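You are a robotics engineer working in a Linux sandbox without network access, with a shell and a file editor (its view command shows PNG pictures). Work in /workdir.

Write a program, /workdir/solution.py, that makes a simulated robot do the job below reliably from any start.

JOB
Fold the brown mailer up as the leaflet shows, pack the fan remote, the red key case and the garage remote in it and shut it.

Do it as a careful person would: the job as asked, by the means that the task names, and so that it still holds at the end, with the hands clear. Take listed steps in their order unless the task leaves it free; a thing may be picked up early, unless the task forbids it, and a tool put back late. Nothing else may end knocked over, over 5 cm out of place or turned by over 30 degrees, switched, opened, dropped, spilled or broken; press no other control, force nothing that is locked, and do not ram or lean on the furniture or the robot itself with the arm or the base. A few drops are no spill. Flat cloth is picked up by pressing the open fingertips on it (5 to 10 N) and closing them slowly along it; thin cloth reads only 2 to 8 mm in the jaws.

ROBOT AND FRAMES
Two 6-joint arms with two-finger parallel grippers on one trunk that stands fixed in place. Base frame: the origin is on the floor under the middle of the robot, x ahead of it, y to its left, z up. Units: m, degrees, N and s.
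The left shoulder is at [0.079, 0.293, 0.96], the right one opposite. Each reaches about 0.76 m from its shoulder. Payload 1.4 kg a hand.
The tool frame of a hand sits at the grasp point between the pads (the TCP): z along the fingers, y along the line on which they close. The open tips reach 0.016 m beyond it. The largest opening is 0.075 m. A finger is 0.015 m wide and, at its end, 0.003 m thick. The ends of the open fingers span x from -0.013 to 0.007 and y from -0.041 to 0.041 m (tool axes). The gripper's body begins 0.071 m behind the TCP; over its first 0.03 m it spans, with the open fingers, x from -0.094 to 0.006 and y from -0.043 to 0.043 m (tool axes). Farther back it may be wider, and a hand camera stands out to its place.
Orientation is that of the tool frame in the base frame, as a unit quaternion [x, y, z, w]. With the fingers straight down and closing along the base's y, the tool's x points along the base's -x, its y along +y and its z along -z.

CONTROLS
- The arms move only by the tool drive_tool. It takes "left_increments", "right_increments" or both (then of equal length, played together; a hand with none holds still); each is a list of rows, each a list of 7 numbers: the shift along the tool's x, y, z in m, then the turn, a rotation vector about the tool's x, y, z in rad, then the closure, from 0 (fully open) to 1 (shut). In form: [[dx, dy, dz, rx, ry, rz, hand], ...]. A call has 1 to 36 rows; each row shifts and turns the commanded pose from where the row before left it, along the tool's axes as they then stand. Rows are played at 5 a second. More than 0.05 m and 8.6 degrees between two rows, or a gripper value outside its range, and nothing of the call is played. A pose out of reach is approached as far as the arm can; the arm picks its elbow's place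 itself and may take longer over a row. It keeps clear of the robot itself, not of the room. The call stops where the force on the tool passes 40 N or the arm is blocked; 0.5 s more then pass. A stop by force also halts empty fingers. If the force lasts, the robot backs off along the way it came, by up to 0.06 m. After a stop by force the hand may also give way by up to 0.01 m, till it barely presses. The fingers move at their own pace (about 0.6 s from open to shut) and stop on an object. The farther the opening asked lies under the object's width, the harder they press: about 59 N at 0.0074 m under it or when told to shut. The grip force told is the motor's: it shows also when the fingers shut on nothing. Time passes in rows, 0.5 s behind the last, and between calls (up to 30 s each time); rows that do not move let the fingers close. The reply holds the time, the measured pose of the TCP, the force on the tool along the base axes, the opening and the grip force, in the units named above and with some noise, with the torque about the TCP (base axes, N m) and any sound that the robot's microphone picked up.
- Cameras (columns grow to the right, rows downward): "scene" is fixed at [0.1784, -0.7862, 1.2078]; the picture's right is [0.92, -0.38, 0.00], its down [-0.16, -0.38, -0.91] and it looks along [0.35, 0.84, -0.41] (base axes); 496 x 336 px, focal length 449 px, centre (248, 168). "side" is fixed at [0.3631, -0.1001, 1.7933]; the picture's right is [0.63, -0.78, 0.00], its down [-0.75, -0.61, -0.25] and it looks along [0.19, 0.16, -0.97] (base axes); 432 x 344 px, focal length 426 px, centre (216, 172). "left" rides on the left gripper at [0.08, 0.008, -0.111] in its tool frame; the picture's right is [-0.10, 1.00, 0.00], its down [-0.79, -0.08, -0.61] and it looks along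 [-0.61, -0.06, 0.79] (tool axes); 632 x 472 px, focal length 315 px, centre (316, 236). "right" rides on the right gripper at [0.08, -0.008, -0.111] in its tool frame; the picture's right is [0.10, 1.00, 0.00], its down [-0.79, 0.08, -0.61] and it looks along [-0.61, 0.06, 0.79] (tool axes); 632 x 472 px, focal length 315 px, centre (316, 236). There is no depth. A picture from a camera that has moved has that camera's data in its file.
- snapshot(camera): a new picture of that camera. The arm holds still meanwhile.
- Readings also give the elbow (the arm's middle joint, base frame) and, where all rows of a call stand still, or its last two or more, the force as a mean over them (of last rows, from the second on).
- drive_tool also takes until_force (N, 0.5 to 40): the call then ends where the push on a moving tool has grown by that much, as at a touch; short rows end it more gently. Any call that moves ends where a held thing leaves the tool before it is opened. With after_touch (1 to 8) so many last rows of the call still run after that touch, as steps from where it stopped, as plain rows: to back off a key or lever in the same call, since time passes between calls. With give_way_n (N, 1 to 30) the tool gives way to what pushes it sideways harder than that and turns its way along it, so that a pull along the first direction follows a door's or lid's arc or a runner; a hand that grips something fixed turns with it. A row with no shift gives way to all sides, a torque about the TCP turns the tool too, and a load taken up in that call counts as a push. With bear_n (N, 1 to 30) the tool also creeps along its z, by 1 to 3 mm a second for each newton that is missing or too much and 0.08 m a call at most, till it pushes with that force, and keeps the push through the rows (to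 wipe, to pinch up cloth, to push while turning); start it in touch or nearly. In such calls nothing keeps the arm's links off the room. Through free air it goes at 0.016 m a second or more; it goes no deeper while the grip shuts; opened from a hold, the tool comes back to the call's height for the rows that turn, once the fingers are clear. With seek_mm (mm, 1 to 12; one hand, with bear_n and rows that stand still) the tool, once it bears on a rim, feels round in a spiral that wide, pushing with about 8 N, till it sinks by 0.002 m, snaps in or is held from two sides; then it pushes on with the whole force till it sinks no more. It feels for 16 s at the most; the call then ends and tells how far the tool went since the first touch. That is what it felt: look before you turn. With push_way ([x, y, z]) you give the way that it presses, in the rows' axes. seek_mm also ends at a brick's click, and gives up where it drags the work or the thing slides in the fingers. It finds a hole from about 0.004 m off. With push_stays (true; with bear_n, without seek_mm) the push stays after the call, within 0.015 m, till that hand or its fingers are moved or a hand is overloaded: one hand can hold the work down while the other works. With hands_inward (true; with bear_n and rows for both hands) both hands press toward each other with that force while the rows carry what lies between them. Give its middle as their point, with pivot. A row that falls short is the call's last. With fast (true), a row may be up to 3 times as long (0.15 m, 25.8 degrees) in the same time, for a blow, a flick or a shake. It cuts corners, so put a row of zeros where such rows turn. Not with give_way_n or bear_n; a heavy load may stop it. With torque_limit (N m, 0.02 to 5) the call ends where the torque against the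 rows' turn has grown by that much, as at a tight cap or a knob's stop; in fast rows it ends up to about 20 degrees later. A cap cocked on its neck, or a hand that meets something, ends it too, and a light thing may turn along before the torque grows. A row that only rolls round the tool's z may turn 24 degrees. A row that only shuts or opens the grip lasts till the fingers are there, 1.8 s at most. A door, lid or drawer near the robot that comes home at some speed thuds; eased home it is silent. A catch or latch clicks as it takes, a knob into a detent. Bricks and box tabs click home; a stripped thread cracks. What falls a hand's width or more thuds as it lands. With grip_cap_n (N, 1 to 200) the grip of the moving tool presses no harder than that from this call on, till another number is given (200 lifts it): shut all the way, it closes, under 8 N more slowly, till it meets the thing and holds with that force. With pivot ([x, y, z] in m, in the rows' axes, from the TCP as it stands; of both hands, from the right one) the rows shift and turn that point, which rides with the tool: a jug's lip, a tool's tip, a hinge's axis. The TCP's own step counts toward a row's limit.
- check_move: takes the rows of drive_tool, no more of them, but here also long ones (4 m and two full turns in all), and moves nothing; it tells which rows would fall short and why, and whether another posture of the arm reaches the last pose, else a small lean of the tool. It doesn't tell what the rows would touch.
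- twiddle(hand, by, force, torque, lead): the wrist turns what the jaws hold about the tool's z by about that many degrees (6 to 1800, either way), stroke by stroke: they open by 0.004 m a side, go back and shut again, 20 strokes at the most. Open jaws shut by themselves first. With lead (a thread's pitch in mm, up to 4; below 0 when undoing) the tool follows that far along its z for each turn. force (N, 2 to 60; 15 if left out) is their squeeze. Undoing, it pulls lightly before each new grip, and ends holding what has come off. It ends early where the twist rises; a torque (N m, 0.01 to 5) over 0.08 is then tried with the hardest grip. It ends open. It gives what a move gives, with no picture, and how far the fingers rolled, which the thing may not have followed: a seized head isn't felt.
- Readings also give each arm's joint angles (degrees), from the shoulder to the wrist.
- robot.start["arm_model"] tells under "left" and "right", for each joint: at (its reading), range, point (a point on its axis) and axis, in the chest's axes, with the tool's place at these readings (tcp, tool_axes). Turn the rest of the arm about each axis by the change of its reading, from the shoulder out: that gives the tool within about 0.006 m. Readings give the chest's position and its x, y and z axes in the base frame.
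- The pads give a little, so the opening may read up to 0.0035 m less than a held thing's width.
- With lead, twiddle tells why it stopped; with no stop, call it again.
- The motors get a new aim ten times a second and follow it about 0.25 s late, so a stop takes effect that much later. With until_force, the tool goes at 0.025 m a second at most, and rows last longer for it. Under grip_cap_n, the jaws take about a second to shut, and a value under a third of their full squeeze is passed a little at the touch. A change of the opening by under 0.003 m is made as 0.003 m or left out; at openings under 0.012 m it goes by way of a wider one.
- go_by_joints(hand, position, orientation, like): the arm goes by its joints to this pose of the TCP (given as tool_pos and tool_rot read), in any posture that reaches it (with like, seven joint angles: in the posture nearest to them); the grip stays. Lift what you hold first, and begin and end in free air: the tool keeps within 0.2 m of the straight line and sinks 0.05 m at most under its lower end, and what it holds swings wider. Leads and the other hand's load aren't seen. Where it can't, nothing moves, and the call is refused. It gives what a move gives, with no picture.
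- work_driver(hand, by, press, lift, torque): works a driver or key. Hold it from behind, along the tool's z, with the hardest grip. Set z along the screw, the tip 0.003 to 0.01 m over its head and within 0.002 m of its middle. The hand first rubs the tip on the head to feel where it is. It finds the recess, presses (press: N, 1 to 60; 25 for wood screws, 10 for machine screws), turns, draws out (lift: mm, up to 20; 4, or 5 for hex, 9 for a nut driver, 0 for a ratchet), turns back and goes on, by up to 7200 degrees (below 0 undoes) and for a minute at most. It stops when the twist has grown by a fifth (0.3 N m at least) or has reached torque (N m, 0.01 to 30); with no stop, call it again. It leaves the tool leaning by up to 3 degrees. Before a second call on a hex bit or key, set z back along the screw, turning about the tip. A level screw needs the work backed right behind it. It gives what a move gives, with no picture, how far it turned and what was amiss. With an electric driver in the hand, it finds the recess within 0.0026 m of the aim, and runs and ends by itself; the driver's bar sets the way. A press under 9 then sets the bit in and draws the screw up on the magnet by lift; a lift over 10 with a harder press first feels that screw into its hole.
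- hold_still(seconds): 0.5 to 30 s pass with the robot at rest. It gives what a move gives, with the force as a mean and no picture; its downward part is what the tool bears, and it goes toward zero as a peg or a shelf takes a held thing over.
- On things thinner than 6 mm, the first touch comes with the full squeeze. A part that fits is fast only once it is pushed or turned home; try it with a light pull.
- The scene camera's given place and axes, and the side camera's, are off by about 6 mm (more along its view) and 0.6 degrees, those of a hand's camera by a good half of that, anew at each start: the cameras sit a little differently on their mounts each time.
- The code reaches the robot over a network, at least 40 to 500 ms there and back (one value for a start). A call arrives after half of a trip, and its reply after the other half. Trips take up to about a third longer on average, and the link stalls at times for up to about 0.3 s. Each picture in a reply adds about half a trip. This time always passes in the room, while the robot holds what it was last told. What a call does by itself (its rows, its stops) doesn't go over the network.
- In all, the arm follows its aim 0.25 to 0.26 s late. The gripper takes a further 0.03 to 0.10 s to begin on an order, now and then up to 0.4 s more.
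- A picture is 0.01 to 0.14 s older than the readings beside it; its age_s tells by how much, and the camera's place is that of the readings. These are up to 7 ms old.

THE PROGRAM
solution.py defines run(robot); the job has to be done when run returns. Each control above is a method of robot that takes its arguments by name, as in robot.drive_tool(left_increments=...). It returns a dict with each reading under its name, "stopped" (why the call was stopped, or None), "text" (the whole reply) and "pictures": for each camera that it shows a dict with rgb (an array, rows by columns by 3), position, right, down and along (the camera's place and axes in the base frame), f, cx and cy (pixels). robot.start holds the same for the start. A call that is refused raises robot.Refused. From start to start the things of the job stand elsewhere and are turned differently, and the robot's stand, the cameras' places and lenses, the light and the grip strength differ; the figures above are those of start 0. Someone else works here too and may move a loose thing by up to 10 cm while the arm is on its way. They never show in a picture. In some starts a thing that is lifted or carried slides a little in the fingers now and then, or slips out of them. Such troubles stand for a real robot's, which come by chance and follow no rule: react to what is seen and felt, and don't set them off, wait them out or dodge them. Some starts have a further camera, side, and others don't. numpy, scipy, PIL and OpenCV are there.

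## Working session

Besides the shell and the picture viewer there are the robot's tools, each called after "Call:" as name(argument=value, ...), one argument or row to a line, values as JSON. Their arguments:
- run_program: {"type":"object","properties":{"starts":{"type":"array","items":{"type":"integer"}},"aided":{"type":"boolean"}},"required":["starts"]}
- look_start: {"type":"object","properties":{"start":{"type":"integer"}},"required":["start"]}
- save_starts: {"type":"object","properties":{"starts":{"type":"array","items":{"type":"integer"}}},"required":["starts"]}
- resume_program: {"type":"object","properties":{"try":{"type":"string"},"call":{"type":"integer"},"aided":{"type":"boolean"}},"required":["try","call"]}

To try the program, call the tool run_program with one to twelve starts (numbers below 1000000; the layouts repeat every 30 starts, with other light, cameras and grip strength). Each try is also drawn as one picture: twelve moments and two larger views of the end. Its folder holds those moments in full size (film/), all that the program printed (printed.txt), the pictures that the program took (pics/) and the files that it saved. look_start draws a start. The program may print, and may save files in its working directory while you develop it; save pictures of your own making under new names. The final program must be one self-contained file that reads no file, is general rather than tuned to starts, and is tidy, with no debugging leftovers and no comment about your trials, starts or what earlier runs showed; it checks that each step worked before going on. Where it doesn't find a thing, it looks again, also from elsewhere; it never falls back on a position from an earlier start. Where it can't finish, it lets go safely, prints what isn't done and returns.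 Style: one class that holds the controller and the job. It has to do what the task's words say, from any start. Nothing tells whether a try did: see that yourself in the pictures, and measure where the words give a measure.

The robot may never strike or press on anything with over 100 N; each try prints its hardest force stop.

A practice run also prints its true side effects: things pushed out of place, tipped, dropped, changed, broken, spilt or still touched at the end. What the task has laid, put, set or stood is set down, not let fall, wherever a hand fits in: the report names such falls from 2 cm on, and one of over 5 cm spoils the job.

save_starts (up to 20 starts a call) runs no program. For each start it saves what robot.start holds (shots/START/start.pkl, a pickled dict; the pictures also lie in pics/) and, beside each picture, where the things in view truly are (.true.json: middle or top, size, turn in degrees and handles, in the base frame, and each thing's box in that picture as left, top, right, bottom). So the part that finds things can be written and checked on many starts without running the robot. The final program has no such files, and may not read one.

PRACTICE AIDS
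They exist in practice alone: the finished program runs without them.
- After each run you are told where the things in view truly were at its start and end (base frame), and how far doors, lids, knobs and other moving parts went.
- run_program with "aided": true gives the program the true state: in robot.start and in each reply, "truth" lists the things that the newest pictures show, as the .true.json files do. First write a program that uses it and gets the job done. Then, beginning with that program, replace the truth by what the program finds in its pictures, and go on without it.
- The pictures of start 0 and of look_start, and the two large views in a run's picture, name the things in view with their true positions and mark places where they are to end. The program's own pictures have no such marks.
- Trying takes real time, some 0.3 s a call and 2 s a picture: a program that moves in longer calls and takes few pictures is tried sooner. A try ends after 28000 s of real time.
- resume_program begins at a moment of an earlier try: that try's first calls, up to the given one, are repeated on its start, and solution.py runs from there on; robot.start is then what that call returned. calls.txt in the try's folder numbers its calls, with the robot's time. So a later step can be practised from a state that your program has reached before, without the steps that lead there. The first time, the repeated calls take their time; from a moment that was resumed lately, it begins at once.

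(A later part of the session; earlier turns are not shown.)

```bash
cd /workdir && cat job.py
```

```text
from prep import *

CARRIAGE = np.array([5.0, 0.0, -62.0])
EARS = ('front ear', 'back ear')


class Job(Prep):
    def __init__(self, robot):
        super().__init__(robot)
        self.taken_from, self.packed = {}, []
        self.tries = Counter()

    # ---- holding the mailer ---------------------------------------------------------------------

    def hold_floor(self, side, x=0.0, y=25.0, hand=facing(0, 30), press=20.0, width=50.0):
        self.travel({side: self.at((x, side * y, 130), hand, width)}, grip_cap_n=200)
        self.confirm()
        self.move({side: self.at((x, side * y, 15), hand, width)})
        self.move({side: [self.at((x, side * y, 1), hand, width), self.at((x, side * y, 2), hand, width, -press * UP)]}, step=6)

    def withdraw(self, side, by=90.0):
        self.move({side: [raised(self.aim[side], 0), raised(self.aim[side], by)]})

    def hold_wall(self, side):
        def aim(height, width, press=0.0):
            return self.at((-4, side * 89.7, height), facing(0, 51), width, -press * UP, point=TIP)

        self.travel({side: [self.at((-30, side * 170, 130), facing(0, 45), 40, point=TIP), aim(100, 40)]}, grip_cap_n=200)
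        self.confirm()
        self.move({side: aim(46, 40)}, step=12)
        self.settle(side)
        self.move({side: [aim(46, 0)] * 6 + [aim(46, 0, 8)]}, grip_cap_n=35)
        if not 6 < self.read_width(side) < 16:
            raise RuntimeError('the fingers missed the side wall')

    def let_go(self, side):
        aim = raised(self.aim[side], 0)
        self.move({side: [aim] + [aim._replace(width=34)] * 3 + [raised(aim._replace(width=34), 65)]}, step=12)
        self.travel({side: self.at((-30, side * 200, 130), facing(0, 45), 40, point=TIP)})

    def shift(self):
        """Take the mailer by its front wall and slide it back to its site."""
        def aim(box, side, width):
            angle = self.angles['front']
            tip = apply(folded({'front': angle})['front'], (-98, side * 42, CARD / 2))
            return aim_in(box, tip, ry(angle - 90) @ facing(-90 * side, 27), width, point=TIP)

        side = next((side for side in (RIGHT, LEFT) if self.within_reach(side, [aim(self.box, side, 30)])), RIGHT)
        start, end = aim(self.box, side, 30), aim(self.site, side, 0)
        self.travel({side: [raised(backed(start, 45), 50), backed(start, 45)]}, grip_cap_n=200)
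        self.confirm()
        self.move({side: start}, step=10)
        self.settle(side)
        self.move({side: [start._replace(width=0)] * 6}, grip_cap_n=25)
        self.move({side: end}, step=8, swing=3)
        self.settle(side)
        self.move({side: [end._replace(width=30)] * 3 + [backed(end._replace(width=30), 50)]}, step=12)
        self.box = self.site

    # ---- folding --------------------------------------------------------------------------------

    def pinch_up(self, side, hand, crease, outward, length, angle, end, ahead=18):
        """Take a panel between its crease and its edge and tip it up about the crease."""
        crease, outward = np.array([*crease, 0.0]), np.array([*outward, 0.0])
        axis, finger, press = np.cross(outward, UP), -np.sign(hand[:, 1] @ outward), 15.0
        tilt = max(-2.5, angle - ahead)
        span = length * np.cos(np.radians(angle - tilt))
        wide = OPEN if tilt < 0 else span + 11

        def inner(inside, height, tilt, width, force=0.0):
            return self.at(crease - inside * outward + height * UP, turn(axis, tilt) @ hand, width, -force * UP, finger)

        def landed(width, height, force=0.0):
            aim = inner(9 - (wide - width) / 2 if tilt < 0 else 5, height + 2, tilt, width, force)
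            return aim._replace(point=aim.point - [0, finger * 14 * (tilt < 0), 0])

        self.travel({side: [raised(backed(landed(wide, 7), 30), 55), backed(landed(wide, 7), 30)]}, grip_cap_n=200)
        self.confirm()
        self.move({side: landed(wide, 7)}, step=12)
        self.settle(side)
        self.move({side: [landed(wide, -1), landed(wide, 0.5, press)]}, step=4)
        self.move({side: [landed(width, 0.5, press) for width in (*np.linspace(wide, span, 4)[1:], span, span)]})
        self.move({side: [landed(span, 0.5, press)._replace(width=span - 18)] * 4}, grip_cap_n=11)
        width = self.read_width(side)
        inside = (crease - self.where(side, inner(0, 0, tilt, width).point)) @ outward
        self.move({side: [inner(inside, 2, t, width, press)._replace(width=span - 18) for t in (tilt, end)]}, swing=3)
        self.wait(3)
        self.peek(f'pinch w {width:.1f} inside {inside:.1f} -> {self.read_width(side):.1f}')
        opened = min(OPEN, width + 14)
        self.move({side: [inner(inside, 2, end, width, press * 0.7)._replace(width=opened)] * 3}, grip_cap_n=200)
        self.move({side: inner(inside, 2, end, width)._replace(width=opened)})
        self.move({side: [backed(self.aim[side], 35), raised(backed(self.aim[side], 35), 35)]})

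    def lift_back(self):
        angle = self.angles['back']
        self.pinch_up(RIGHT, facing(90), (59, -115), (1, 0), 60, angle, np.clip(angle + 36, 28, 52), ahead=6)
        return [{'back': 18}]

    def raise_back(self):
        """Lift the lid with the shut fingers under it, close to its crease."""
        def aim(angle, force=0.0, out=76.0, under=3.0):
            pose, share = folded({'back': angle})['lid'], np.clip((angle - 24) / 86, 0, 1)
            hand = facing(10 + 70 * share, 70 - 4 * share, 84 + 4 * share)
            tip = apply(pose, (138, -out, -under))
            return self.at((*tip[:2], max(17, tip[2])), hand, 0, force * pose[:3, 2], point=TIP)

        start = self.angles['back']
        self.travel({RIGHT: raised(aim(start, 0, 175, 12), 90)})
        self.hold_floor(LEFT, -38, 50, facing(-45, 42), 16, 40)
        self.move({RIGHT: aim(start, 0, 175, 12)})
        self.move({RIGHT: [aim(start, 0, 76, 12)] + [aim(angle, angle / 32) for angle in np.linspace(start, 116, 14)]}, step=14)
        self.wait(7)
        self.peek('back')
        self.move({RIGHT: [aim(angle, max(0, angle - 65) / 16) for angle in np.linspace(110, 50, 7)] + [aim(50, 0, 175, 6)]})
        self.withdraw(RIGHT, 60)
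        self.withdraw(LEFT)
        return [{'back': 58, ('wing', RIGHT): 12}, {'back': start}]

    def lift_front(self):
        angle = self.angles['front']
        tilt, end = (0, 30) if angle < 5 else (25, 40)
        self.pinch_up(RIGHT, facing(90, tilt), (-59, -50), (-1, 0), 63, angle, end)
        return [{'front': 18}]

    def raise_front(self):
        """Hook a finger under the front wall's edge and, once the wall has passed it, push on its outer face."""
        def aim(angle, force=0.0):
            hand, pose = ry(-np.interp(angle, [70, 110], [20, 0])) @ facing(90, 30), folded({'front': angle})['front']
            normal, way = pose[:3, 2], hand @ UP
            way = way - max(0.0, way @ normal) * (normal - pose[:3, 0])
            tip = apply(pose, (-122, -66, CARD / 2)) - CARD * normal + 13 * way / np.linalg.norm(way)
            return self.at(tip, hand, OPEN, force * normal, 1)

        first = self.angles['front']
        start = aim(first)._replace(pose=frame(position=self.box[:3, :3] @ (-15, 0, 0)) @ aim(first).pose)
        self.travel({RIGHT: raised(start, 60)})
        self.hold_floor(LEFT, 10, 35, facing(-90, 35))
        self.move({RIGHT: start})
        self.move({RIGHT: [aim(angle, angle / 20) for angle in np.linspace(first, 114, 16)]}, step=12)
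        self.wait(6)
        self.peek('front')
        self.move({RIGHT: [aim(angle, max(0, angle - 70) / 8) for angle in np.linspace(114, 50, 8)]}, step=12)
        self.withdraw(RIGHT)
        self.withdraw(LEFT)
        return [{'front': 62}, {'front': first}]

    def fold_ears(self, side):
        """Push the ears of one side round with the shut fingers."""
        hand, ears = facing(-90 * side, 52), [(ear, side) for ear in EARS if self.angles[ear, side] < 78]
        self.travel({side: self.at((-30, side * 220, 130), facing(-60 * side, 40))})
        self.hold_floor(-side)
        for ear in ears:
            wall = PANELS[ear][0]
            way, end = (1, 152) if wall == 'back' else (-1, 144)

            def aim(angle, force=0.0):
                pose = folded({wall: self.angles[wall], ear: angle})[ear]
                return self.at(apply(pose, (way * 87, side * 128, -4)), hand, 0, force * pose[:3, 2], point=TIP)

            start = self.at((way * 112, side * 128, 26), hand, point=TIP)
            self.move({side: [raised(backed(start, 60), 50), backed(start, 60), start]})
            self.move({side: [aim(angle, angle / 60) for angle in np.linspace(0, end, 11)]}, step=12)
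            self.wait(5)
            self.peek('ear')
            self.move({side: [aim(130, 1.2), aim(105, 0.4), aim(80), backed(aim(80), 60)]})
        self.withdraw(-side, 120)
        return [{ear: 86 for ear in ears}, {ear: 40 for ear in ears}]

    def lift_side(self, side):
        angle = self.angles['inner', side] + self.angles['top', side] + self.angles['outer', side]
        self.pinch_up(side, facing(0, 23), (-12, side * 163.2), (0, side), 60, angle, 37)
        return [{('inner', side): 16}]

    def raise_side(self, side):
        """Plough under a side's lifted edge with the shut fingers and push its outer wall up."""
        def aim(out, height, push=0.0):
            return self.at((0, side * out, height), rx(-48 * side) @ facing(0, 20), 0, (0, -side * push, 0.4 * push), -side)

        self.travel({side: aim(238, 110)})
        if side == RIGHT:
            self.hold_floor(LEFT)
        else:
            self.hold_wall(RIGHT)
        self.move({side: aim(238, 10)})
        self.settle(side)
        self.move({side: [aim(216, 10), aim(204, 24, 1), aim(186, 36, 1)]}, step=8)
        self.move({side: [aim(160, 42, 1.5), aim(135, 45, 2), aim(110, 47, 3), aim(88, 47, 4)]}, step=10)
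        self.wait(5)
        self.peek('side')
        self.move({side: [aim(105, 47, 1), aim(135, 45), backed(aim(135, 45), 40)]})
        if side == RIGHT:
            self.withdraw(LEFT, 120)
        else:
            self.let_go(RIGHT)
        return [{('outer', side): 54, ('inner', side): 24}, {('outer', side): 0, ('inner', side): 15}]

    def brace(self):
        """Stand the front and back walls upright and leave the left hand holding both by their left ears.

        It grips the back ear and lays its fingers down on the front ear, while the right hand holds the front wall.
        """
        def wall(angle, width=0.0, press=0.0):
            tip = apply(folded({'front': angle})['front'], (-95, -42, CARD / 2))
            return self.at(tip, ry(angle - 90) @ facing(90, 27), width, -press * UP, point=TIP)

        def ear(angle, bend, width=0.0, press=0.0):
            name = 'back ear', LEFT
            move = folded({'back': angle, name: bend})[name] @ inverse(folded({'back': 88, name: 90})[name])
            aim = self.at(apply(move, (33, 90, 34)), move[:3, :3] @ facing(0, 55), width, -press * UP, point=TIP)
            return aim._replace(point=np.array([5.0, 0.0, -28.0]))

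        front, back, bend = self.angles['front'], self.angles['back'], self.angles['back ear', LEFT]
        starts = {LEFT: ear(back, bend, 30), RIGHT: wall(front, 30)}
        self.travel({side: [raised(backed(aim, 45), 50), backed(aim, 45)] for side, aim in starts.items()}, grip_cap_n=200)
        self.confirm()
        self.move(starts, step=10)
        for side in SIDES:
            self.settle(side)
        self.move({side: [aim._replace(width=0)] * 6 for side, aim in starts.items()}, grip_cap_n=25)
        self.peek(f'grips {self.read_width(1):.1f} {self.read_width(-1):.1f}')
        if not all(1 < self.read_width(side) < 6 for side in SIDES):
            raise RuntimeError('the fingers missed the front wall or the back ear')
        shares = np.linspace(0, 1, 8)
        self.move({RIGHT: [wall(front + t * (91 - front), 0, 4 + 6 * t) for t in shares]}, step=6, swing=4)
        self.move({LEFT: [ear(back + t * (88 - back), bend + t * (90 - bend), 0, 2 * t) for t in shares]}, step=6, swing=4)
        self.move({LEFT: ear(89, 90, 0, 16)})
        self.move({RIGHT: [wall(91), wall(91, 30), wall(91, 30), backed(wall(91, 30), 50), raised(backed(wall(91, 30), 50), 60)]})
        self.travel({RIGHT: self.at((-20, -210, 170), rx(40) @ facing(0, 25), 50)})
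        self.angles.update({'front': 88, 'back': 89, ('back ear', LEFT): 90})
        self.look({'front': 88, 'back': 89})

    def unbrace(self):
        opened = raised(self.aim[LEFT], 1)._replace(width=24)
        self.move({LEFT: [raised(self.aim[LEFT], 0), opened, opened, raised(backed(opened, 20), 15), raised(backed(opened, 40), 70)]}, step=12)

    def roll(self, side):
        """Roll an inner wall over its ears, squeeze it upright and press its top till the tabs click."""
        def rolled(total, force=(0, 0)):
            bend = (total - 90) / 2
            pose = folded({('outer', side): 90, ('top', side): bend, ('inner', side): bend})['inner', side]
            tip = apply(pose, (0, side * 205, -1.5))
            lean = np.interp(total, [120, 150, 180, 210, 240, 270], [55, 50, 30, 15, 5, 0])
            width = (94.7 - side * tip[1]) / np.cos(np.radians(lean)) - 1.5 if total >= 150 else 62
            return self.at(tip, rx(-lean * side) @ facing(0, 25), width, (0, -side * force[0], -force[1]), -side)

        def upright(lean, width, press=0.0):
            return self.at((0, side * 89.7, 24), rx(-lean * side) @ facing(0, 25), width, -press * UP, point=TIP)

        def astride(height, width, press=0.0):
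            return self.at((38, side * 89.5, height), facing(0, 48), width, -press * UP, point=TIP)._replace(point=CARRIAGE)

        face = apply(folded(self.angles)['inner', side], (0, side * 205, -16))
        outside = self.at(face, rx(-55 * side) @ facing(0, 25), 62, finger=-side)
        self.move({side: [raised(backed(outside, 30), 20), outside]}, grip_cap_n=15)
        self.move({side: rolled(120)}, step=12)
        self.move({side: [rolled(total, (1.5, 2)) for total in np.linspace(120, 265, 16)]}, step=8, swing=5)
        self.peek('265')
        clicks = self.clicks
        self.move({side: upright(-10, self.aim[side].width + 12)}, swing=4)
        self.move({side: [upright(-10, 0, 3)] * 10}, grip_cap_n=45)
        self.peek(f'squeezed {self.read_width(side):.1f}')
        self.move({side: [upright(-5, 0), upright(-3, 13), upright(0, 13), astride(30, 13)]}, swing=5)
        self.move({side: [astride(28, 0)] * 6}, grip_cap_n=7)
        for press in (12, 19, 26):
            self.move({side: [astride(20, 0, press)] * 3}, step=4)
            self.peek(f'press {press} {self.read_width(side):.1f}')
            if self.clicks > clicks:
                break
        self.move({side: [astride(20, 13, 17)] * 5}, step=4)
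        self.peek('seated')

    def roll_side(self, side):
        if side == RIGHT:
            self.brace()
            self.roll(RIGHT)
            self.unbrace()
        else:
            self.travel({LEFT: self.at((-20, 210, 170), rx(-40) @ facing(0, 25), 50)})
            self.hold_wall(RIGHT)
            self.roll(LEFT)
            self.let_go(RIGHT)
        opened = raised(self.aim[side], 2)._replace(width=30)
        self.move({side: [raised(self.aim[side], 0), opened, opened, raised(backed(opened, 30), 20), raised(backed(opened, 50), 70)]})
        sprung = {('outer', side): 52, ('top', side): 54, ('inner', side): 62}
        return [{name: 90 for name in self.held_by(side)}, sprung if side == LEFT else {**sprung, 'front': 55, 'back': 50}]

    @staticmethod
    def held_by(side):
        """The creases that a side's tabs hold square."""
        return ['front', 'back'] + [(name, side) for name in ('outer', 'top', 'inner', *EARS)]

    # ---- packing --------------------------------------------------------------------------------

    def slot(self, side, name):
        """Where across the mailer a thing goes, and how high: beside those that are in, or else on them."""
        taken = [apply(inverse(self.box) @ self.things[other], np.c_[oblong(*np.outer(THINGS[other], (-0.5, 0.5)).ravel()), np.zeros(4)])[:, 1]
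                 for other in self.packed]
        for y in side * np.r_[50, -50, 0, 2, -2, 4, -4, 45:-50:-5]:
            if all(max(corners.min() - y, y - corners.max()) > THINGS[name][1] / 2 + 4 for corners in taken):
                return y, CARD
        return 0, CARD + 17

    def pack(self, name):
        """Carry a thing low to the mailer, see how it sits in the fingers and set it down inside."""
        grip = next((grip for grip in self.grips(name, PACKING_TILTS) if grip[0] * apply(inverse(self.box), grip[1][:3, 3])[1] > 0), None)
        if grip is None:
            return self.put_aside(name)
        side, pose, hand = grip
        self.pick(name, side, pose, hand)
        x, y, _ = self.where(side)
        way = [frame(position=(-5, side * 190, height)) for height in (26, 84)]
        if x > 0 and side * y < 190:
            way.insert(0, frame(self.box[:3, :3].T @ pose[:3, :3], (x, side * 190, 26)))
        self.carry(side, [self.way_to(self.box @ stop, hand, 0)[2] for stop in way])
        held = self.true_pose(side) @ inverse(self.way_to(np.eye(4), hand, 0)[2].pose)
        seen, found = self.find(name, [self.view(HAND[side])], held, 27)
        slid = np.clip((inverse(held) @ seen)[0, 3], -25, 25) if found > 12 else 0
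        self.tell(f'held {name} {found:.0f} {(inverse(held) @ seen)[:2, 3]} {heading_of(inverse(held) @ seen):.0f}')
        y, z = self.slot(side, name)
        lean = np.clip(y / 5, -10, 10)
        aim = self.at((2 - slid, y, z + 5 + abs(lean) / 3), rx(lean) @ hand)
        self.carry(side, [raised(aim, 84 - z)])
        self.things[name] = self.box @ frame(position=(2, y, z))
        self.set_down(side, aim)

    def inside(self, name):
        x, y, _ = apply(inverse(self.box), self.things[name][:3, 3])
        return abs(x) < 40 and abs(y) < 70

    # ---- shutting -------------------------------------------------------------------------------

    def bend_flap(self):
        """Grip the tuck flap and bend it as far as the wrist goes."""
        def aim(angle, width=0.0):
            move = folded({'back': 90, 'lid': lid - angle / 6, 'flap': angle})['flap'] @ inverse(folded({'back': 90})['flap'])
            return self.at(apply(move, (59, -40, 207)), move[:3, :3] @ facing(90, 40), width, point=TIP)

        lid, first = self.angles['lid'], self.angles['flap']
        start = aim(first, 50)
        self.hold_wall(LEFT)
        self.travel({RIGHT: backed(start, 70)}, grip_cap_n=200)
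        self.move({RIGHT: start}, step=12)
        self.move({RIGHT: [start._replace(width=0)] * 6}, grip_cap_n=25)
        self.move({RIGHT: [aim(angle) for angle in np.linspace(first, 90, 12)]}, swing=5)
        self.wait(6)
        self.peek(f'bent {self.read_width(RIGHT):.1f}')
        self.move({RIGHT: [aim(70), aim(54), aim(54, 30), aim(54, 30), backed(aim(54, 30), 60)]}, swing=5)
        self.let_go(LEFT)
        return [{'flap': 49}, {'flap': first}]

    def crease_flap(self):
        """Pinch the bent flap toward the lid, well past square, since it springs back."""
        def aim(angle, force=0.0, off=0.0):
            pose = folded({'back': 90, 'flap': angle})['flap']
            tip = apply(pose, (272.5, -25, -1.5 - off))
            width = min(OPEN, 60 - tip[0] + np.interp(angle, [70, 110], [20, 0]))
            return self.at(tip, facing(90, 35), width, force * pose[:3, 2], 1)

        first = self.angles['flap']
        self.hold_wall(LEFT)
        self.travel({RIGHT: [self.at((10, -170, 240), facing(90, 35), OPEN), raised(aim(first, 0, 12), 30)]}, grip_cap_n=20)
        self.move({RIGHT: aim(first, 0, 12)})
        self.move({RIGHT: [aim(angle, 4) for angle in np.linspace(first, 143, 10)]}, step=6)
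        self.wait(6)
        self.peek(f'flap {self.read_width(RIGHT):.1f}')
        self.move({RIGHT: [aim(115, 1.5), aim(95), aim(85, 0, 8), raised(aim(85, 0, 8), 50)]})
        self.travel({RIGHT: self.at((0, -200, 230), facing(90, 35), OPEN)})
        self.let_go(LEFT)
        return [{'flap': 87}, {'flap': first}]

    def crease_wing(self, side):
        """Sweep a wing round with one finger and pinch it toward the lid."""
        name = 'wing', side

        def aim(angle, force=0.0, off=0.0):
            give = force * np.interp(angle, [0, 30, 60, 100], [3, 7, 6, 0])
            pose = folded({'back': 90, name: angle})[name]
            tip = apply(pose, (177, side * np.interp(angle, [60, 120], [122, 116]), -2.5 - off)) - (give, 0, 0)
            width = min(60, 60 - tip[0] + np.interp(angle, [60, 110], [30, 0]))
            return self.at(tip, facing(-90 * side, np.interp(angle, [0, 100], [56, 69])), width, force * pose[:3, 2], -side)

        first = self.angles[name]
        self.hold_wall(-side)
        self.travel({side: [self.at((10, side * 220, 200), facing(-90 * side, 50), 50), backed(aim(first, 0, 16), 50)]}, grip_cap_n=20)
        self.move({side: aim(first, 0, 16)})
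        self.move({side: [aim(angle, 2) for angle in np.linspace(first, 152, 17)]}, step=8)
        self.wait(6)
        self.peek(f'wing {self.read_width(side):.1f}')
        self.move({side: [aim(125, 1), aim(105), aim(85, 0, 8), backed(aim(85, 0, 8), 70)]})
        self.let_go(-side)
        return [{name: 89}, {name: first}]

    def shut_lid(self):
        """Steer the lid down with the flap pinched to it till the flap is in, then press it home."""
        def inward(lid):
            return folded({'back': 90, 'lid': lid})['lid'][:3, 2]

        def steer(lid, push=0.0, flap=116.0, off=0.0, loose=0.0):
            poses, pitch = folded({'back': 90, 'lid': lid, 'flap': flap}), ry(-0.55 * lid)
            tip = apply(poses['flap'], (264.5, -10, -1.5 - off))
            width = (apply(poses['lid'], (200, 0, 0)) - tip) @ inward(lid) / (pitch[:, 0] @ inward(lid)) - 1.5
            force = push * inward(lid) - (not off) * poses['lid'][:3, 0]
            return self.at(tip, pitch @ facing(90, 35), width + loose, force, 1)

        def press(lid, force):
            pose = folded({'back': 90, 'lid': lid})['lid']
            return self.at(apply(pose, (216, -10, 0)), facing(90, 35), 50, force * inward(lid), -1)

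        push, lid = 0.0, min(60, self.angles['lid'])
        start = steer(lid, 0, self.angles['flap'], 12, 16)
        self.travel({RIGHT: [self.at((10, -170, 240), facing(90, 35), 50), raised(start, 40)]}, grip_cap_n=20)
        self.confirm()
        self.move({RIGHT: start})
        self.move({RIGHT: steer(lid)}, step=5)
        for goal in [goal for goal in (12, 24, 36, 48, 58, 66, 72, 72) if goal > lid]:
            self.move({RIGHT: [steer(angle, push + (angle - lid) / 30) for angle in np.linspace(lid, goal, 4)[1:]]}, step=7)
            push, lid = push + (goal - lid) / 30 + 0.8 * self.lag(RIGHT, inward(goal))[1], goal
            self.peek(f'lid {goal} push {push:.1f} w {self.read_width(RIGHT):.1f}', goal > 50)
        self.move({RIGHT: press(73, push)}, step=7)
        self.move({RIGHT: [press(lid, push + 1) for lid in (80, 85, 90)] + [press(90, 12)] * 3}, step=5)
        self.wait(6)
        self.peek('pressed')
        self.withdraw(RIGHT)
        return [{'lid': 90, 'flap': 90}, {'lid': 54, 'flap': 75}]

    # ---- the job --------------------------------------------------------------------------------

    def next_step(self):
        """The first step that is not done yet, with its arguments; None when all are."""
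        angles, (distance, turned) = self.angles, offset_between(self.site, self.box)
        if angles['lid'] > 84:
            return None
        flat, formed = angles['back'] < 8 and not self.tries['lift_back',], ('outer', LEFT) in self.locked
        astray = distance > (8 if flat else 30) or abs(turned) > (2.5 if flat else 8)
        if astray or not formed:
            for name in self.in_the_way():
                return 'put_aside', name
        if astray:
            return ('drag',) if angles['front'] < 36 else ('shift',)
        for wall in ('back', 'front'):
            if angles[wall] < 36:
                return (('lift_' if angles[wall] < (17 if wall == 'back' else 14) else 'raise_') + wall,)
        for side in SIDES:
            if min(angles[ear, side] for ear in EARS) < 72 and angles['outer', side] < 30:
                return 'fold_ears', side
        for side in (RIGHT, LEFT):
            if ('outer', side) not in self.locked:
                lifted = sum(angles[name, side] for name in ('outer', 'top', 'inner'))
                return 'roll_side' if angles['outer', side] > 35 else 'raise_side' if lifted > 13 else 'lift_side', side
        for name in THINGS:
            if name not in self.packed:
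                return 'pack', name
        if angles['flap'] < 78 and angles['lid'] < 30:
            return ('bend_flap',) if angles['flap'] < 35 else ('crease_flap',)
        for side in (RIGHT, LEFT):
            if angles['wing', side] < 80 and angles['lid'] < 30:
                return 'crease_wing', side
        return ('shut_lid',)

    def take_step(self, step, *arguments):
        """Do a step, clear the view and see what came of it."""
        try:
            guesses = getattr(self, step)(*arguments)
        except RuntimeError as trouble:
            print(f'{step}: {trouble}')
            guesses = None
            self.retreat()
        with suppress(RuntimeError):
            self.park()
        self.look(*guesses or ())
        if step == 'roll_side' and self.angles['outer', arguments[0]] > 80:
            self.locked.update(self.held_by(*arguments))
            self.angles.update(dict.fromkeys(self.locked, 90.0))
        if step in ('put_aside', 'pack'):
            self.locate(*arguments)
            if step == 'pack' and self.inside(*arguments):
                self.packed += arguments

    def work(self):
        while step := self.next_step():
            self.tries[step] += 1
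            if self.tries[step] > (16 if step == ('drag',) else 6):
                raise RuntimeError(f'{step[0]} did not succeed')
            self.take_step(*step)
```

```bash
cd /workdir && cat see.py
```

```text
from core import *

# A picture with its camera's pose; `tint` holds log red/green and blue/green over the table's, and log brightness.
View = namedtuple('View', 'pose f centre tint joints')
# Flat panels of one thickness: a millimetre map of which lies where, and points along their rims.
Shape = namedtuple('Shape', 'thickness labels panel points normals')
# The rim points that a camera sees: where, the picture's direction across them, and whether a panel lies beyond.
Contour = namedtuple('Contour', 'panel points across backed')


def label_at(labels, points):
    cells = np.clip(points[..., :2] + 300.5, 0, 599).astype(int)
    return labels[cells[..., 0], cells[..., 1]]


def shape(outlines, thickness, spacing):
    labels, rim = np.full((600, 600), -1, np.int8), []
    for index, outline in enumerate(outlines):
        corners = np.array(outline, float)
        cv2.fillPoly(labels, [np.rint(corners[:, ::-1] + 300).astype(np.int32)], index)
        sense = np.sign(cv2.contourArea(corners.astype(np.float32), True))
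        for a, b in zip(corners, np.roll(corners, -1, 0)):
            length = np.linalg.norm(b - a)
            count = int(length / spacing + 0.4)
            rim += [(index, *(a + (b - a) * (i + 0.5) / count), thickness / 2, *(sense * (b - a)[::-1] * (1, -1) / length), 0)
                    for i in range(count)]
    rim = np.array(rim)
    rim = rim[label_at(labels, rim[:, 1:4] + 1.5 * rim[:, 4:]) <= rim[:, 0]]
    return Shape(thickness, labels, rim[:, 0].astype(int), rim[:, 1:4], rim[:, 4:])


def slab(length, width, corner=6.0):
    x, y = length / 2, width / 2
    quarter = [(x, y - corner), (x - corner, y)]
    half = quarter + [(-a, b) for a, b in quarter[::-1]]
    return shape([half + [(a, -b) for a, b in half[::-1]]], 17.0, 5.0)


BLANK = shape([panel[3] for panel in PANELS.values()], CARD, 8.0)
SAGGING = ('front', 'back', ('outer', LEFT), ('outer', RIGHT))
THINGS = {'red key case': (82, 42), 'fan remote': (88, 40), 'garage remote': (72, 40)}
CELL = 5
GRID = np.dstack([*np.meshgrid(np.arange(100, 900, CELL), np.arange(-600, 600, CELL), indexing='ij'),
                  np.full((160, 240), TABLE)])
SHAPES = {'mailer': BLANK, **{name: slab(*size) for name, size in THINGS.items()}}


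def ramp(values, low, high):
    return np.clip((values - low) / (high - low), 0, 1)


def colours(view, name):
    """For each pixel: how much it looks like this thing, how much like what the thing lies on, and its brightness."""
    red, blue, light = np.moveaxis(view.tint, 2, 0)
    warmth, purple = ramp(2.53 * red - 1.62 * blue, 0.2, 0.8), 0.54 * red + 0.84 * blue
    foreign, dark = ramp(purple, 0.04, 0.12), ramp(light, -0.7, -1.2)
    if name == 'mailer':
        own, ground = warmth * ramp(red, 0.8, 0.6) * ramp(purple, 0.2, 0.1), (1 - warmth) * (1 - foreign) * (1 - dark)
    elif name == 'red key case':
        own, ground = ramp(purple, 0.08, 0.22) * ramp(red, 0.2, 0.35), ramp(purple, 0.16, 0.06) * (1 - dark)
    else:
        if name == 'fan remote':
            foreign = ramp(purple + 0.15 * np.maximum(light, 0), 0.04, 0.11)
            own = foreign * ramp(light, -0.6, -0.2)
        else:
            own = np.maximum(dark, foreign * ramp(light, 0.1, -0.2))
        own, ground = own * ramp(red, 0.4, 0.25), (1 - foreign) * (1 - dark)
    return np.dstack([own, ground, light]).astype(np.float32)


def project(view, points):
    return view.centre + view.f * points[..., :2] / np.maximum(points[..., 2:], 1)


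def pixels(image, places):
    return cv2.remap(image, places.astype(np.float32), None, cv2.INTER_LINEAR)


def placed(poses, panel, points):
    return np.einsum('nij,nj->ni', poses[panel, :3, :3], points) + poses[panel, :3, 3]


def nearest_panel(body, poses, rays):
    """Which panel each of a camera's rays meets first, or -1."""
    eyes = -np.einsum('pji,pj->pi', poses[:, :3, :3], poses[:, :3, 3])
    ways = rays @ poses[:, :3, :3]
    depth = (body.thickness / 2 - eyes[:, 2:]) / (ways[..., 2] + 1e-9)
    hit = (label_at(body.labels, eyes[:, None] + depth[..., None] * ways) == np.arange(len(poses))[:, None]) & (depth > 0)
    return np.where(hit.any(0), np.where(hit, depth, np.inf).argmin(0), -1)


def contour(body, poses):
    """The rim of a body whose panels have these poses in a camera's frame."""
    points, axes = placed(poses, body.panel, body.points), poses[body.panel, :3, :3]
    outward = np.einsum('nij,nj->ni', axes, body.normals)
    across = np.cross(points, np.cross(axes[:, :, 2], outward))
    across *= np.sign(np.sum(across * outward, 1))[:, None] / (np.linalg.norm(across, axis=1)[:, None] + 1e-9)
    inside, outside = np.split(nearest_panel(body, poses, np.r_[points - 2 * across, points + 2 * across]), 2)
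    seen = (inside == body.panel) & (outside != body.panel) & (points[:, 2] > 60)
    bent = np.sum(axes[:, :, 2] * poses[outside, :3, 2], 1) < 0.97
    lift = np.sum((points - poses[outside, :3, 3]) * poses[outside, :3, 2], 1) - body.thickness / 2
    seen &= (outside < 0) | bent | (np.abs(lift) > 6)
    rim = body.points + np.outer(np.sign(np.sum(across * axes[:, :, 2], 1)), (0, 0, body.thickness / 2))
    across = across[seen, :2]
    return Contour(body.panel[seen], rim[seen], across / np.linalg.norm(across, axis=1)[:, None], outside[seen] >= 0)


def evidence(image, rim, places, reach):
    """How much the picture looks like the rim at these places, judged `reach` pixels to either side of them."""
    step = reach[:, None] * rim.across
    (own, ground, light), (beyond, ground_beyond, light_beyond) = (
        np.moveaxis(pixels(image, places + sign * step), 2, 0) for sign in (-1, 1))
    shade = beyond * np.tanh(np.abs(light - light_beyond) / 0.25)
    edge = np.where(rim.backed, 0.9 * shade - 0.2 * beyond - 0.5 * ground_beyond,
                    0.5 + 0.5 * ground_beyond + 0.6 * shade - beyond)
    return own * edge - ground


def score(body, views, images, poses, reach, shifts=np.zeros((1, 3))):
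    """The evidence for a body with these panel poses, for each of the shifts; `reach` in millimetres."""
    total = np.zeros(len(shifts))
    for view, image in zip(views, images):
        local = inverse(view.pose) @ poses
        rim = contour(body, local)
        if len(rim.panel):
            points = placed(local, rim.panel, rim.points)
            places = project(view, points + (shifts @ view.pose[:3, :3])[:, None])
            total += evidence(image, rim, places, np.maximum(1.3, reach * view.f / points[:, 2])).sum(1)
    return total


def on_map(cells, points):
    index = np.clip(np.rint((points - GRID[0, 0])[..., :2] / CELL).astype(int), 0, np.array(cells.shape) - 1)
    return cells[index[..., 0], index[..., 1]]


def search(body, views, images, poses, centre, radius, turns, step, allowed=None):
    """The best of the body's places on a grid, as a move in the table's plane; `turns` are about `centre`."""
    line = step * np.arange(-(radius // step), radius // step + 1)
    shifts = np.array([(x, y, 0) for x in line for y in line])
    if allowed is not None:
        shifts = shifts[on_map(allowed, centre + shifts) | ~shifts.any(1)]
    moves = [frame(position=centre) @ frame(rz(angle)) @ frame(position=-centre) for angle in turns]
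    scores = np.array([score(body, views, images, move @ poses, 0.8 * step, shifts) for move in moves])
    best = np.unravel_index(scores.argmax(), scores.shape)
    return frame(position=shifts[best[1]]) @ moves[best[0]], scores[best]


def fit(body, views, images, model, spread, reaches, start=None):
    """Draw a body's rims onto the pictures' edges.

    `model` gives, for deviations of the given spread, the panels' poses in each camera's frame.
    Returns the deviations, their covariance, and how much of the rim was found less what speaks against it.
    """
    x = np.zeros(len(spread)) if start is None else start
    for reach in reaches:
        poses, nudged = model(x), [model(x + 0.01 * unit) for unit in np.eye(len(x))]
        normal, gradient, found = np.diag(1 / np.square(spread)), -x / np.square(spread), 0.0
        for index, (view, image) in enumerate(zip(views, images)):
            rim = contour(body, poses[index])
            if not len(rim.panel):
                continue
            points = placed(poses[index], rim.panel, rim.points)
            places, scale = project(view, points), view.f / points[:, 2]
            offsets = np.linspace(-1, 1, 21)[:, None] * np.maximum(3, reach * scale)
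            strength = evidence(image, rim, places + offsets[..., None] * rim.across, np.maximum(1.3, 0.2 * reach * scale))
            weights = np.maximum(strength - 0.15, 0) ** 2 * np.hanning(23)[1:-1, None]
            miss = (weights * offsets).sum(0) / (weights.sum(0) + 1e-9) / scale
            trust = np.sqrt(weights.max(0)) / (1 + (3 * miss / reach) ** 2) / 4
            slopes = np.array([np.sum((project(view, placed(other[index], rim.panel, rim.points)) - places) * rim.across, 1)
                               for other in nudged]) / (0.01 * scale)
            normal, gradient = normal + (slopes * trust) @ slopes.T, gradient + (slopes * trust) @ miss
            found += max(0, strength[8:13].max(0).sum())
        x = x + np.linalg.solve(normal, gradient)
    return x, np.linalg.inv(normal), found


def nudge(x):
    """A move by three lengths and a rotation vector in degrees."""
    return frame(spin(np.radians(x[3:6])), x[:3])


def slide(x):
    """A move in the table's plane: x, y and a turn."""
    return frame(rz(x[2]), (x[0], x[1], 0))


def heading_of(pose):
    return np.degrees(np.arctan2(pose[1, 0], pose[0, 0]))


def camera_pose(picture):
    axes = np.c_[picture['right'], picture['down'], picture['along']]
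    return frame(Rotation.from_matrix(axes).as_matrix(), 1000 * np.array(picture['position']))


def panel_poses(box, angles):
    return box @ np.array(list(folded(angles).values()))


def offset_between(a, b):
    """How far b lies from a on the table, and by what angle it is turned."""
    return np.linalg.norm(b[:2, 3] - a[:2, 3]), heading_of(inverse(a) @ b)


class Eyes(Core):
    def __init__(self, robot):
        super().__init__(robot)
        cameras = robot.start['pictures']
        self.fixed = [camera for camera in cameras if camera not in HAND.values()]
        self.holder = {side: inverse(self.read_pose(side)) @ camera_pose(cameras[HAND[side]]) for side in SIDES}
        self.lens = {camera: np.eye(4) for camera in cameras}
        self.casts = {}
        self.things = {}
        self.locked = set()

    # ---- seeing ---------------------------------------------------------------------------------

    def balance(self, camera, rgb):
        """A picture's tint, balanced on the table and the card as this camera has shown them so far."""
        logs = np.log(cv2.GaussianBlur(rgb.astype(np.float32), (0, 0), 0.7) + 8)
        tint = np.dstack([logs[..., 0] - logs[..., 1], logs[..., 2] - logs[..., 1], logs.mean(2)])
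        lit = tint[tint[..., 2] > np.log(80)][::3]
        counts = cv2.GaussianBlur(np.histogram2d(*lit[:, :2].T, bins=120, range=[(-0.6, 0.6)] * 2)[0], (0, 0), 2)
        self.casts[camera] = self.casts.get(camera, 0) + np.sqrt(counts[:-28, 18:] * counts[28:, :-18])
        cast = np.array(np.unravel_index(self.casts[camera].argmax(), self.casts[camera].shape)) / 100 - (0.595, 0.415)
        table = lit[np.linalg.norm(lit[:, :2] - cast, axis=1) < 0.05, 2]
        return (tint - (*cast, np.median(table) if len(table) > 200 else np.log(170))).astype(np.float32)

    def view(self, camera, picture=None):
        picture = picture or self.robot.snapshot(camera=camera)['pictures'][camera]
        pose, joints = camera_pose(picture), None
        for side in SIDES:
            if camera == HAND[side]:
                joints = self.solve(side, pose @ inverse(self.holder[side]), self.read_joints(side))[0]
                pose = self.true_pose(side, joints) @ self.holder[side]
        return View(pose @ self.lens[camera], picture['f'], np.array([picture['cx'], picture['cy']]) - 0.5,
                    self.balance(camera, picture['rgb']), joints)

    def views_of(self, point):
        """New pictures from the fixed cameras and from each hand that looks toward the point."""
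        seen = {side: apply(inverse(self.true_pose(side) @ self.holder[side]), point) for side in SIDES}
        hands = [HAND[side] for side, (x, y, z) in seen.items() if 120 < z < 600 and abs(x) < z and abs(y) < 0.75 * z]
        return [self.view(camera) for camera in self.fixed + hands]

    def find(self, name, views, pose, radius):
        """Where a flat-lying thing is within `radius` of `pose`, and how much of its rim shows there."""
        body, images = SHAPES[name], [colours(view, name) for view in views]
        if name == 'mailer':
            panels, rounds = panel_poses(np.eye(4), {}), [(radius, range(0, 360, 10), 20), (21, range(-6, 7, 2), 7)]
        else:
            panels, rounds = np.eye(4)[None], [(radius, range(0, 180, 20), 9, self.open_table), (12, range(-15, 16, 5), 4)]
        for grid in rounds:
            pose = search(body, views, images, pose @ panels, pose[:3, 3], *grid)[0] @ pose
        x, _, found = fit(body, views, images, lambda x: [inverse(view.pose) @ pose @ slide(x) @ panels for view in views],
                          [20, 20, 10], (12, 8, 6))
        return pose @ slide(x), found

    def follow(self, views, images, box, expected):
        """How well a mailer near this pose and these crease angles can explain the pictures; its pose; its angles."""
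        prior = {**self.angles, **expected}
        spread = {name: 25.0 if name in expected else 6.0 if name in SAGGING else 3.0
                  for name in prior if name not in self.locked}
        angles = dict(prior)
        for reach, step, width in ((5, 6, 3.0), (3, 3, 1.5)):
            box = search(BLANK, views, images, panel_poses(box, angles), box[:3, 3], 3 * reach, (-step / 2, 0, step / 2), reach)[0] @ box
            for name, sigma in spread.items():
                count = width * sigma // step
                angles[name] = max(np.clip(angles[name] + step * np.arange(-count, count + 1), -3, 135), key=lambda angle: score(
                    BLANK, views, images, panel_poses(box, {**angles, name: angle}), reach) - ((angle - prior[name]) / sigma) ** 2)

        def state(x):
            return box @ slide(x), {**prior, **{name: prior[name] + change for name, change in zip(spread, x[3:])}}

        def model(x):
            poses = panel_poses(*state(x))
            return [inverse(view.pose) @ poses for view in views]

        x = fit(BLANK, views, images, model, [10, 10, 4, *spread.values()], (8, 6, 5),
                np.r_[0, 0, 0, [angles[name] - prior[name] for name in spread]])[0]
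        return score(BLANK, views, images, panel_poses(*state(x)), 3)[0], *state(x)

    def look(self, *guesses):
        """Bring the mailer's pose and angles up to date; each guess names creases that may have changed much."""
        views, guesses = self.views_of(self.box[:3, 3] + 40 * UP), guesses or [{}]
        images = [colours(view, 'mailer') for view in views]
        best, guess = max(((self.follow(views, images, self.box, guess), guess) for guess in guesses), key=lambda pair: pair[0][0])
        moved = search(BLANK, views, images, panel_poses(best[1], {**self.angles, **guess}), best[1][:3, 3],
                       120, range(-36, 37, 6), 12)[0] @ best[1]
        distance, angle = offset_between(best[1], moved)
        if distance > 15 or abs(angle) > 7:
            other = self.follow(views, images, moved, guess)
            best = other if other[0] > 1.2 * best[0] + 10 else best
        distance, angle = offset_between(self.box, best[1])
        if distance > 8 or abs(angle) > 3:
            best = max((self.follow(views, images, best[1], guess) for guess in guesses), key=lambda result: result[0])
        _, self.box, self.angles = best
        return best[0]

    def confirm(self):
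        """Make sure that the mailer is still where the hands are heading."""
        box, angles = self.box, self.angles
        self.look()
        distance, angle = offset_between(box, self.box)
        self.angles = angles
        if distance > 7 or abs(angle) > 3:
            raise RuntimeError('the mailer was moved')
        self.box = box
```

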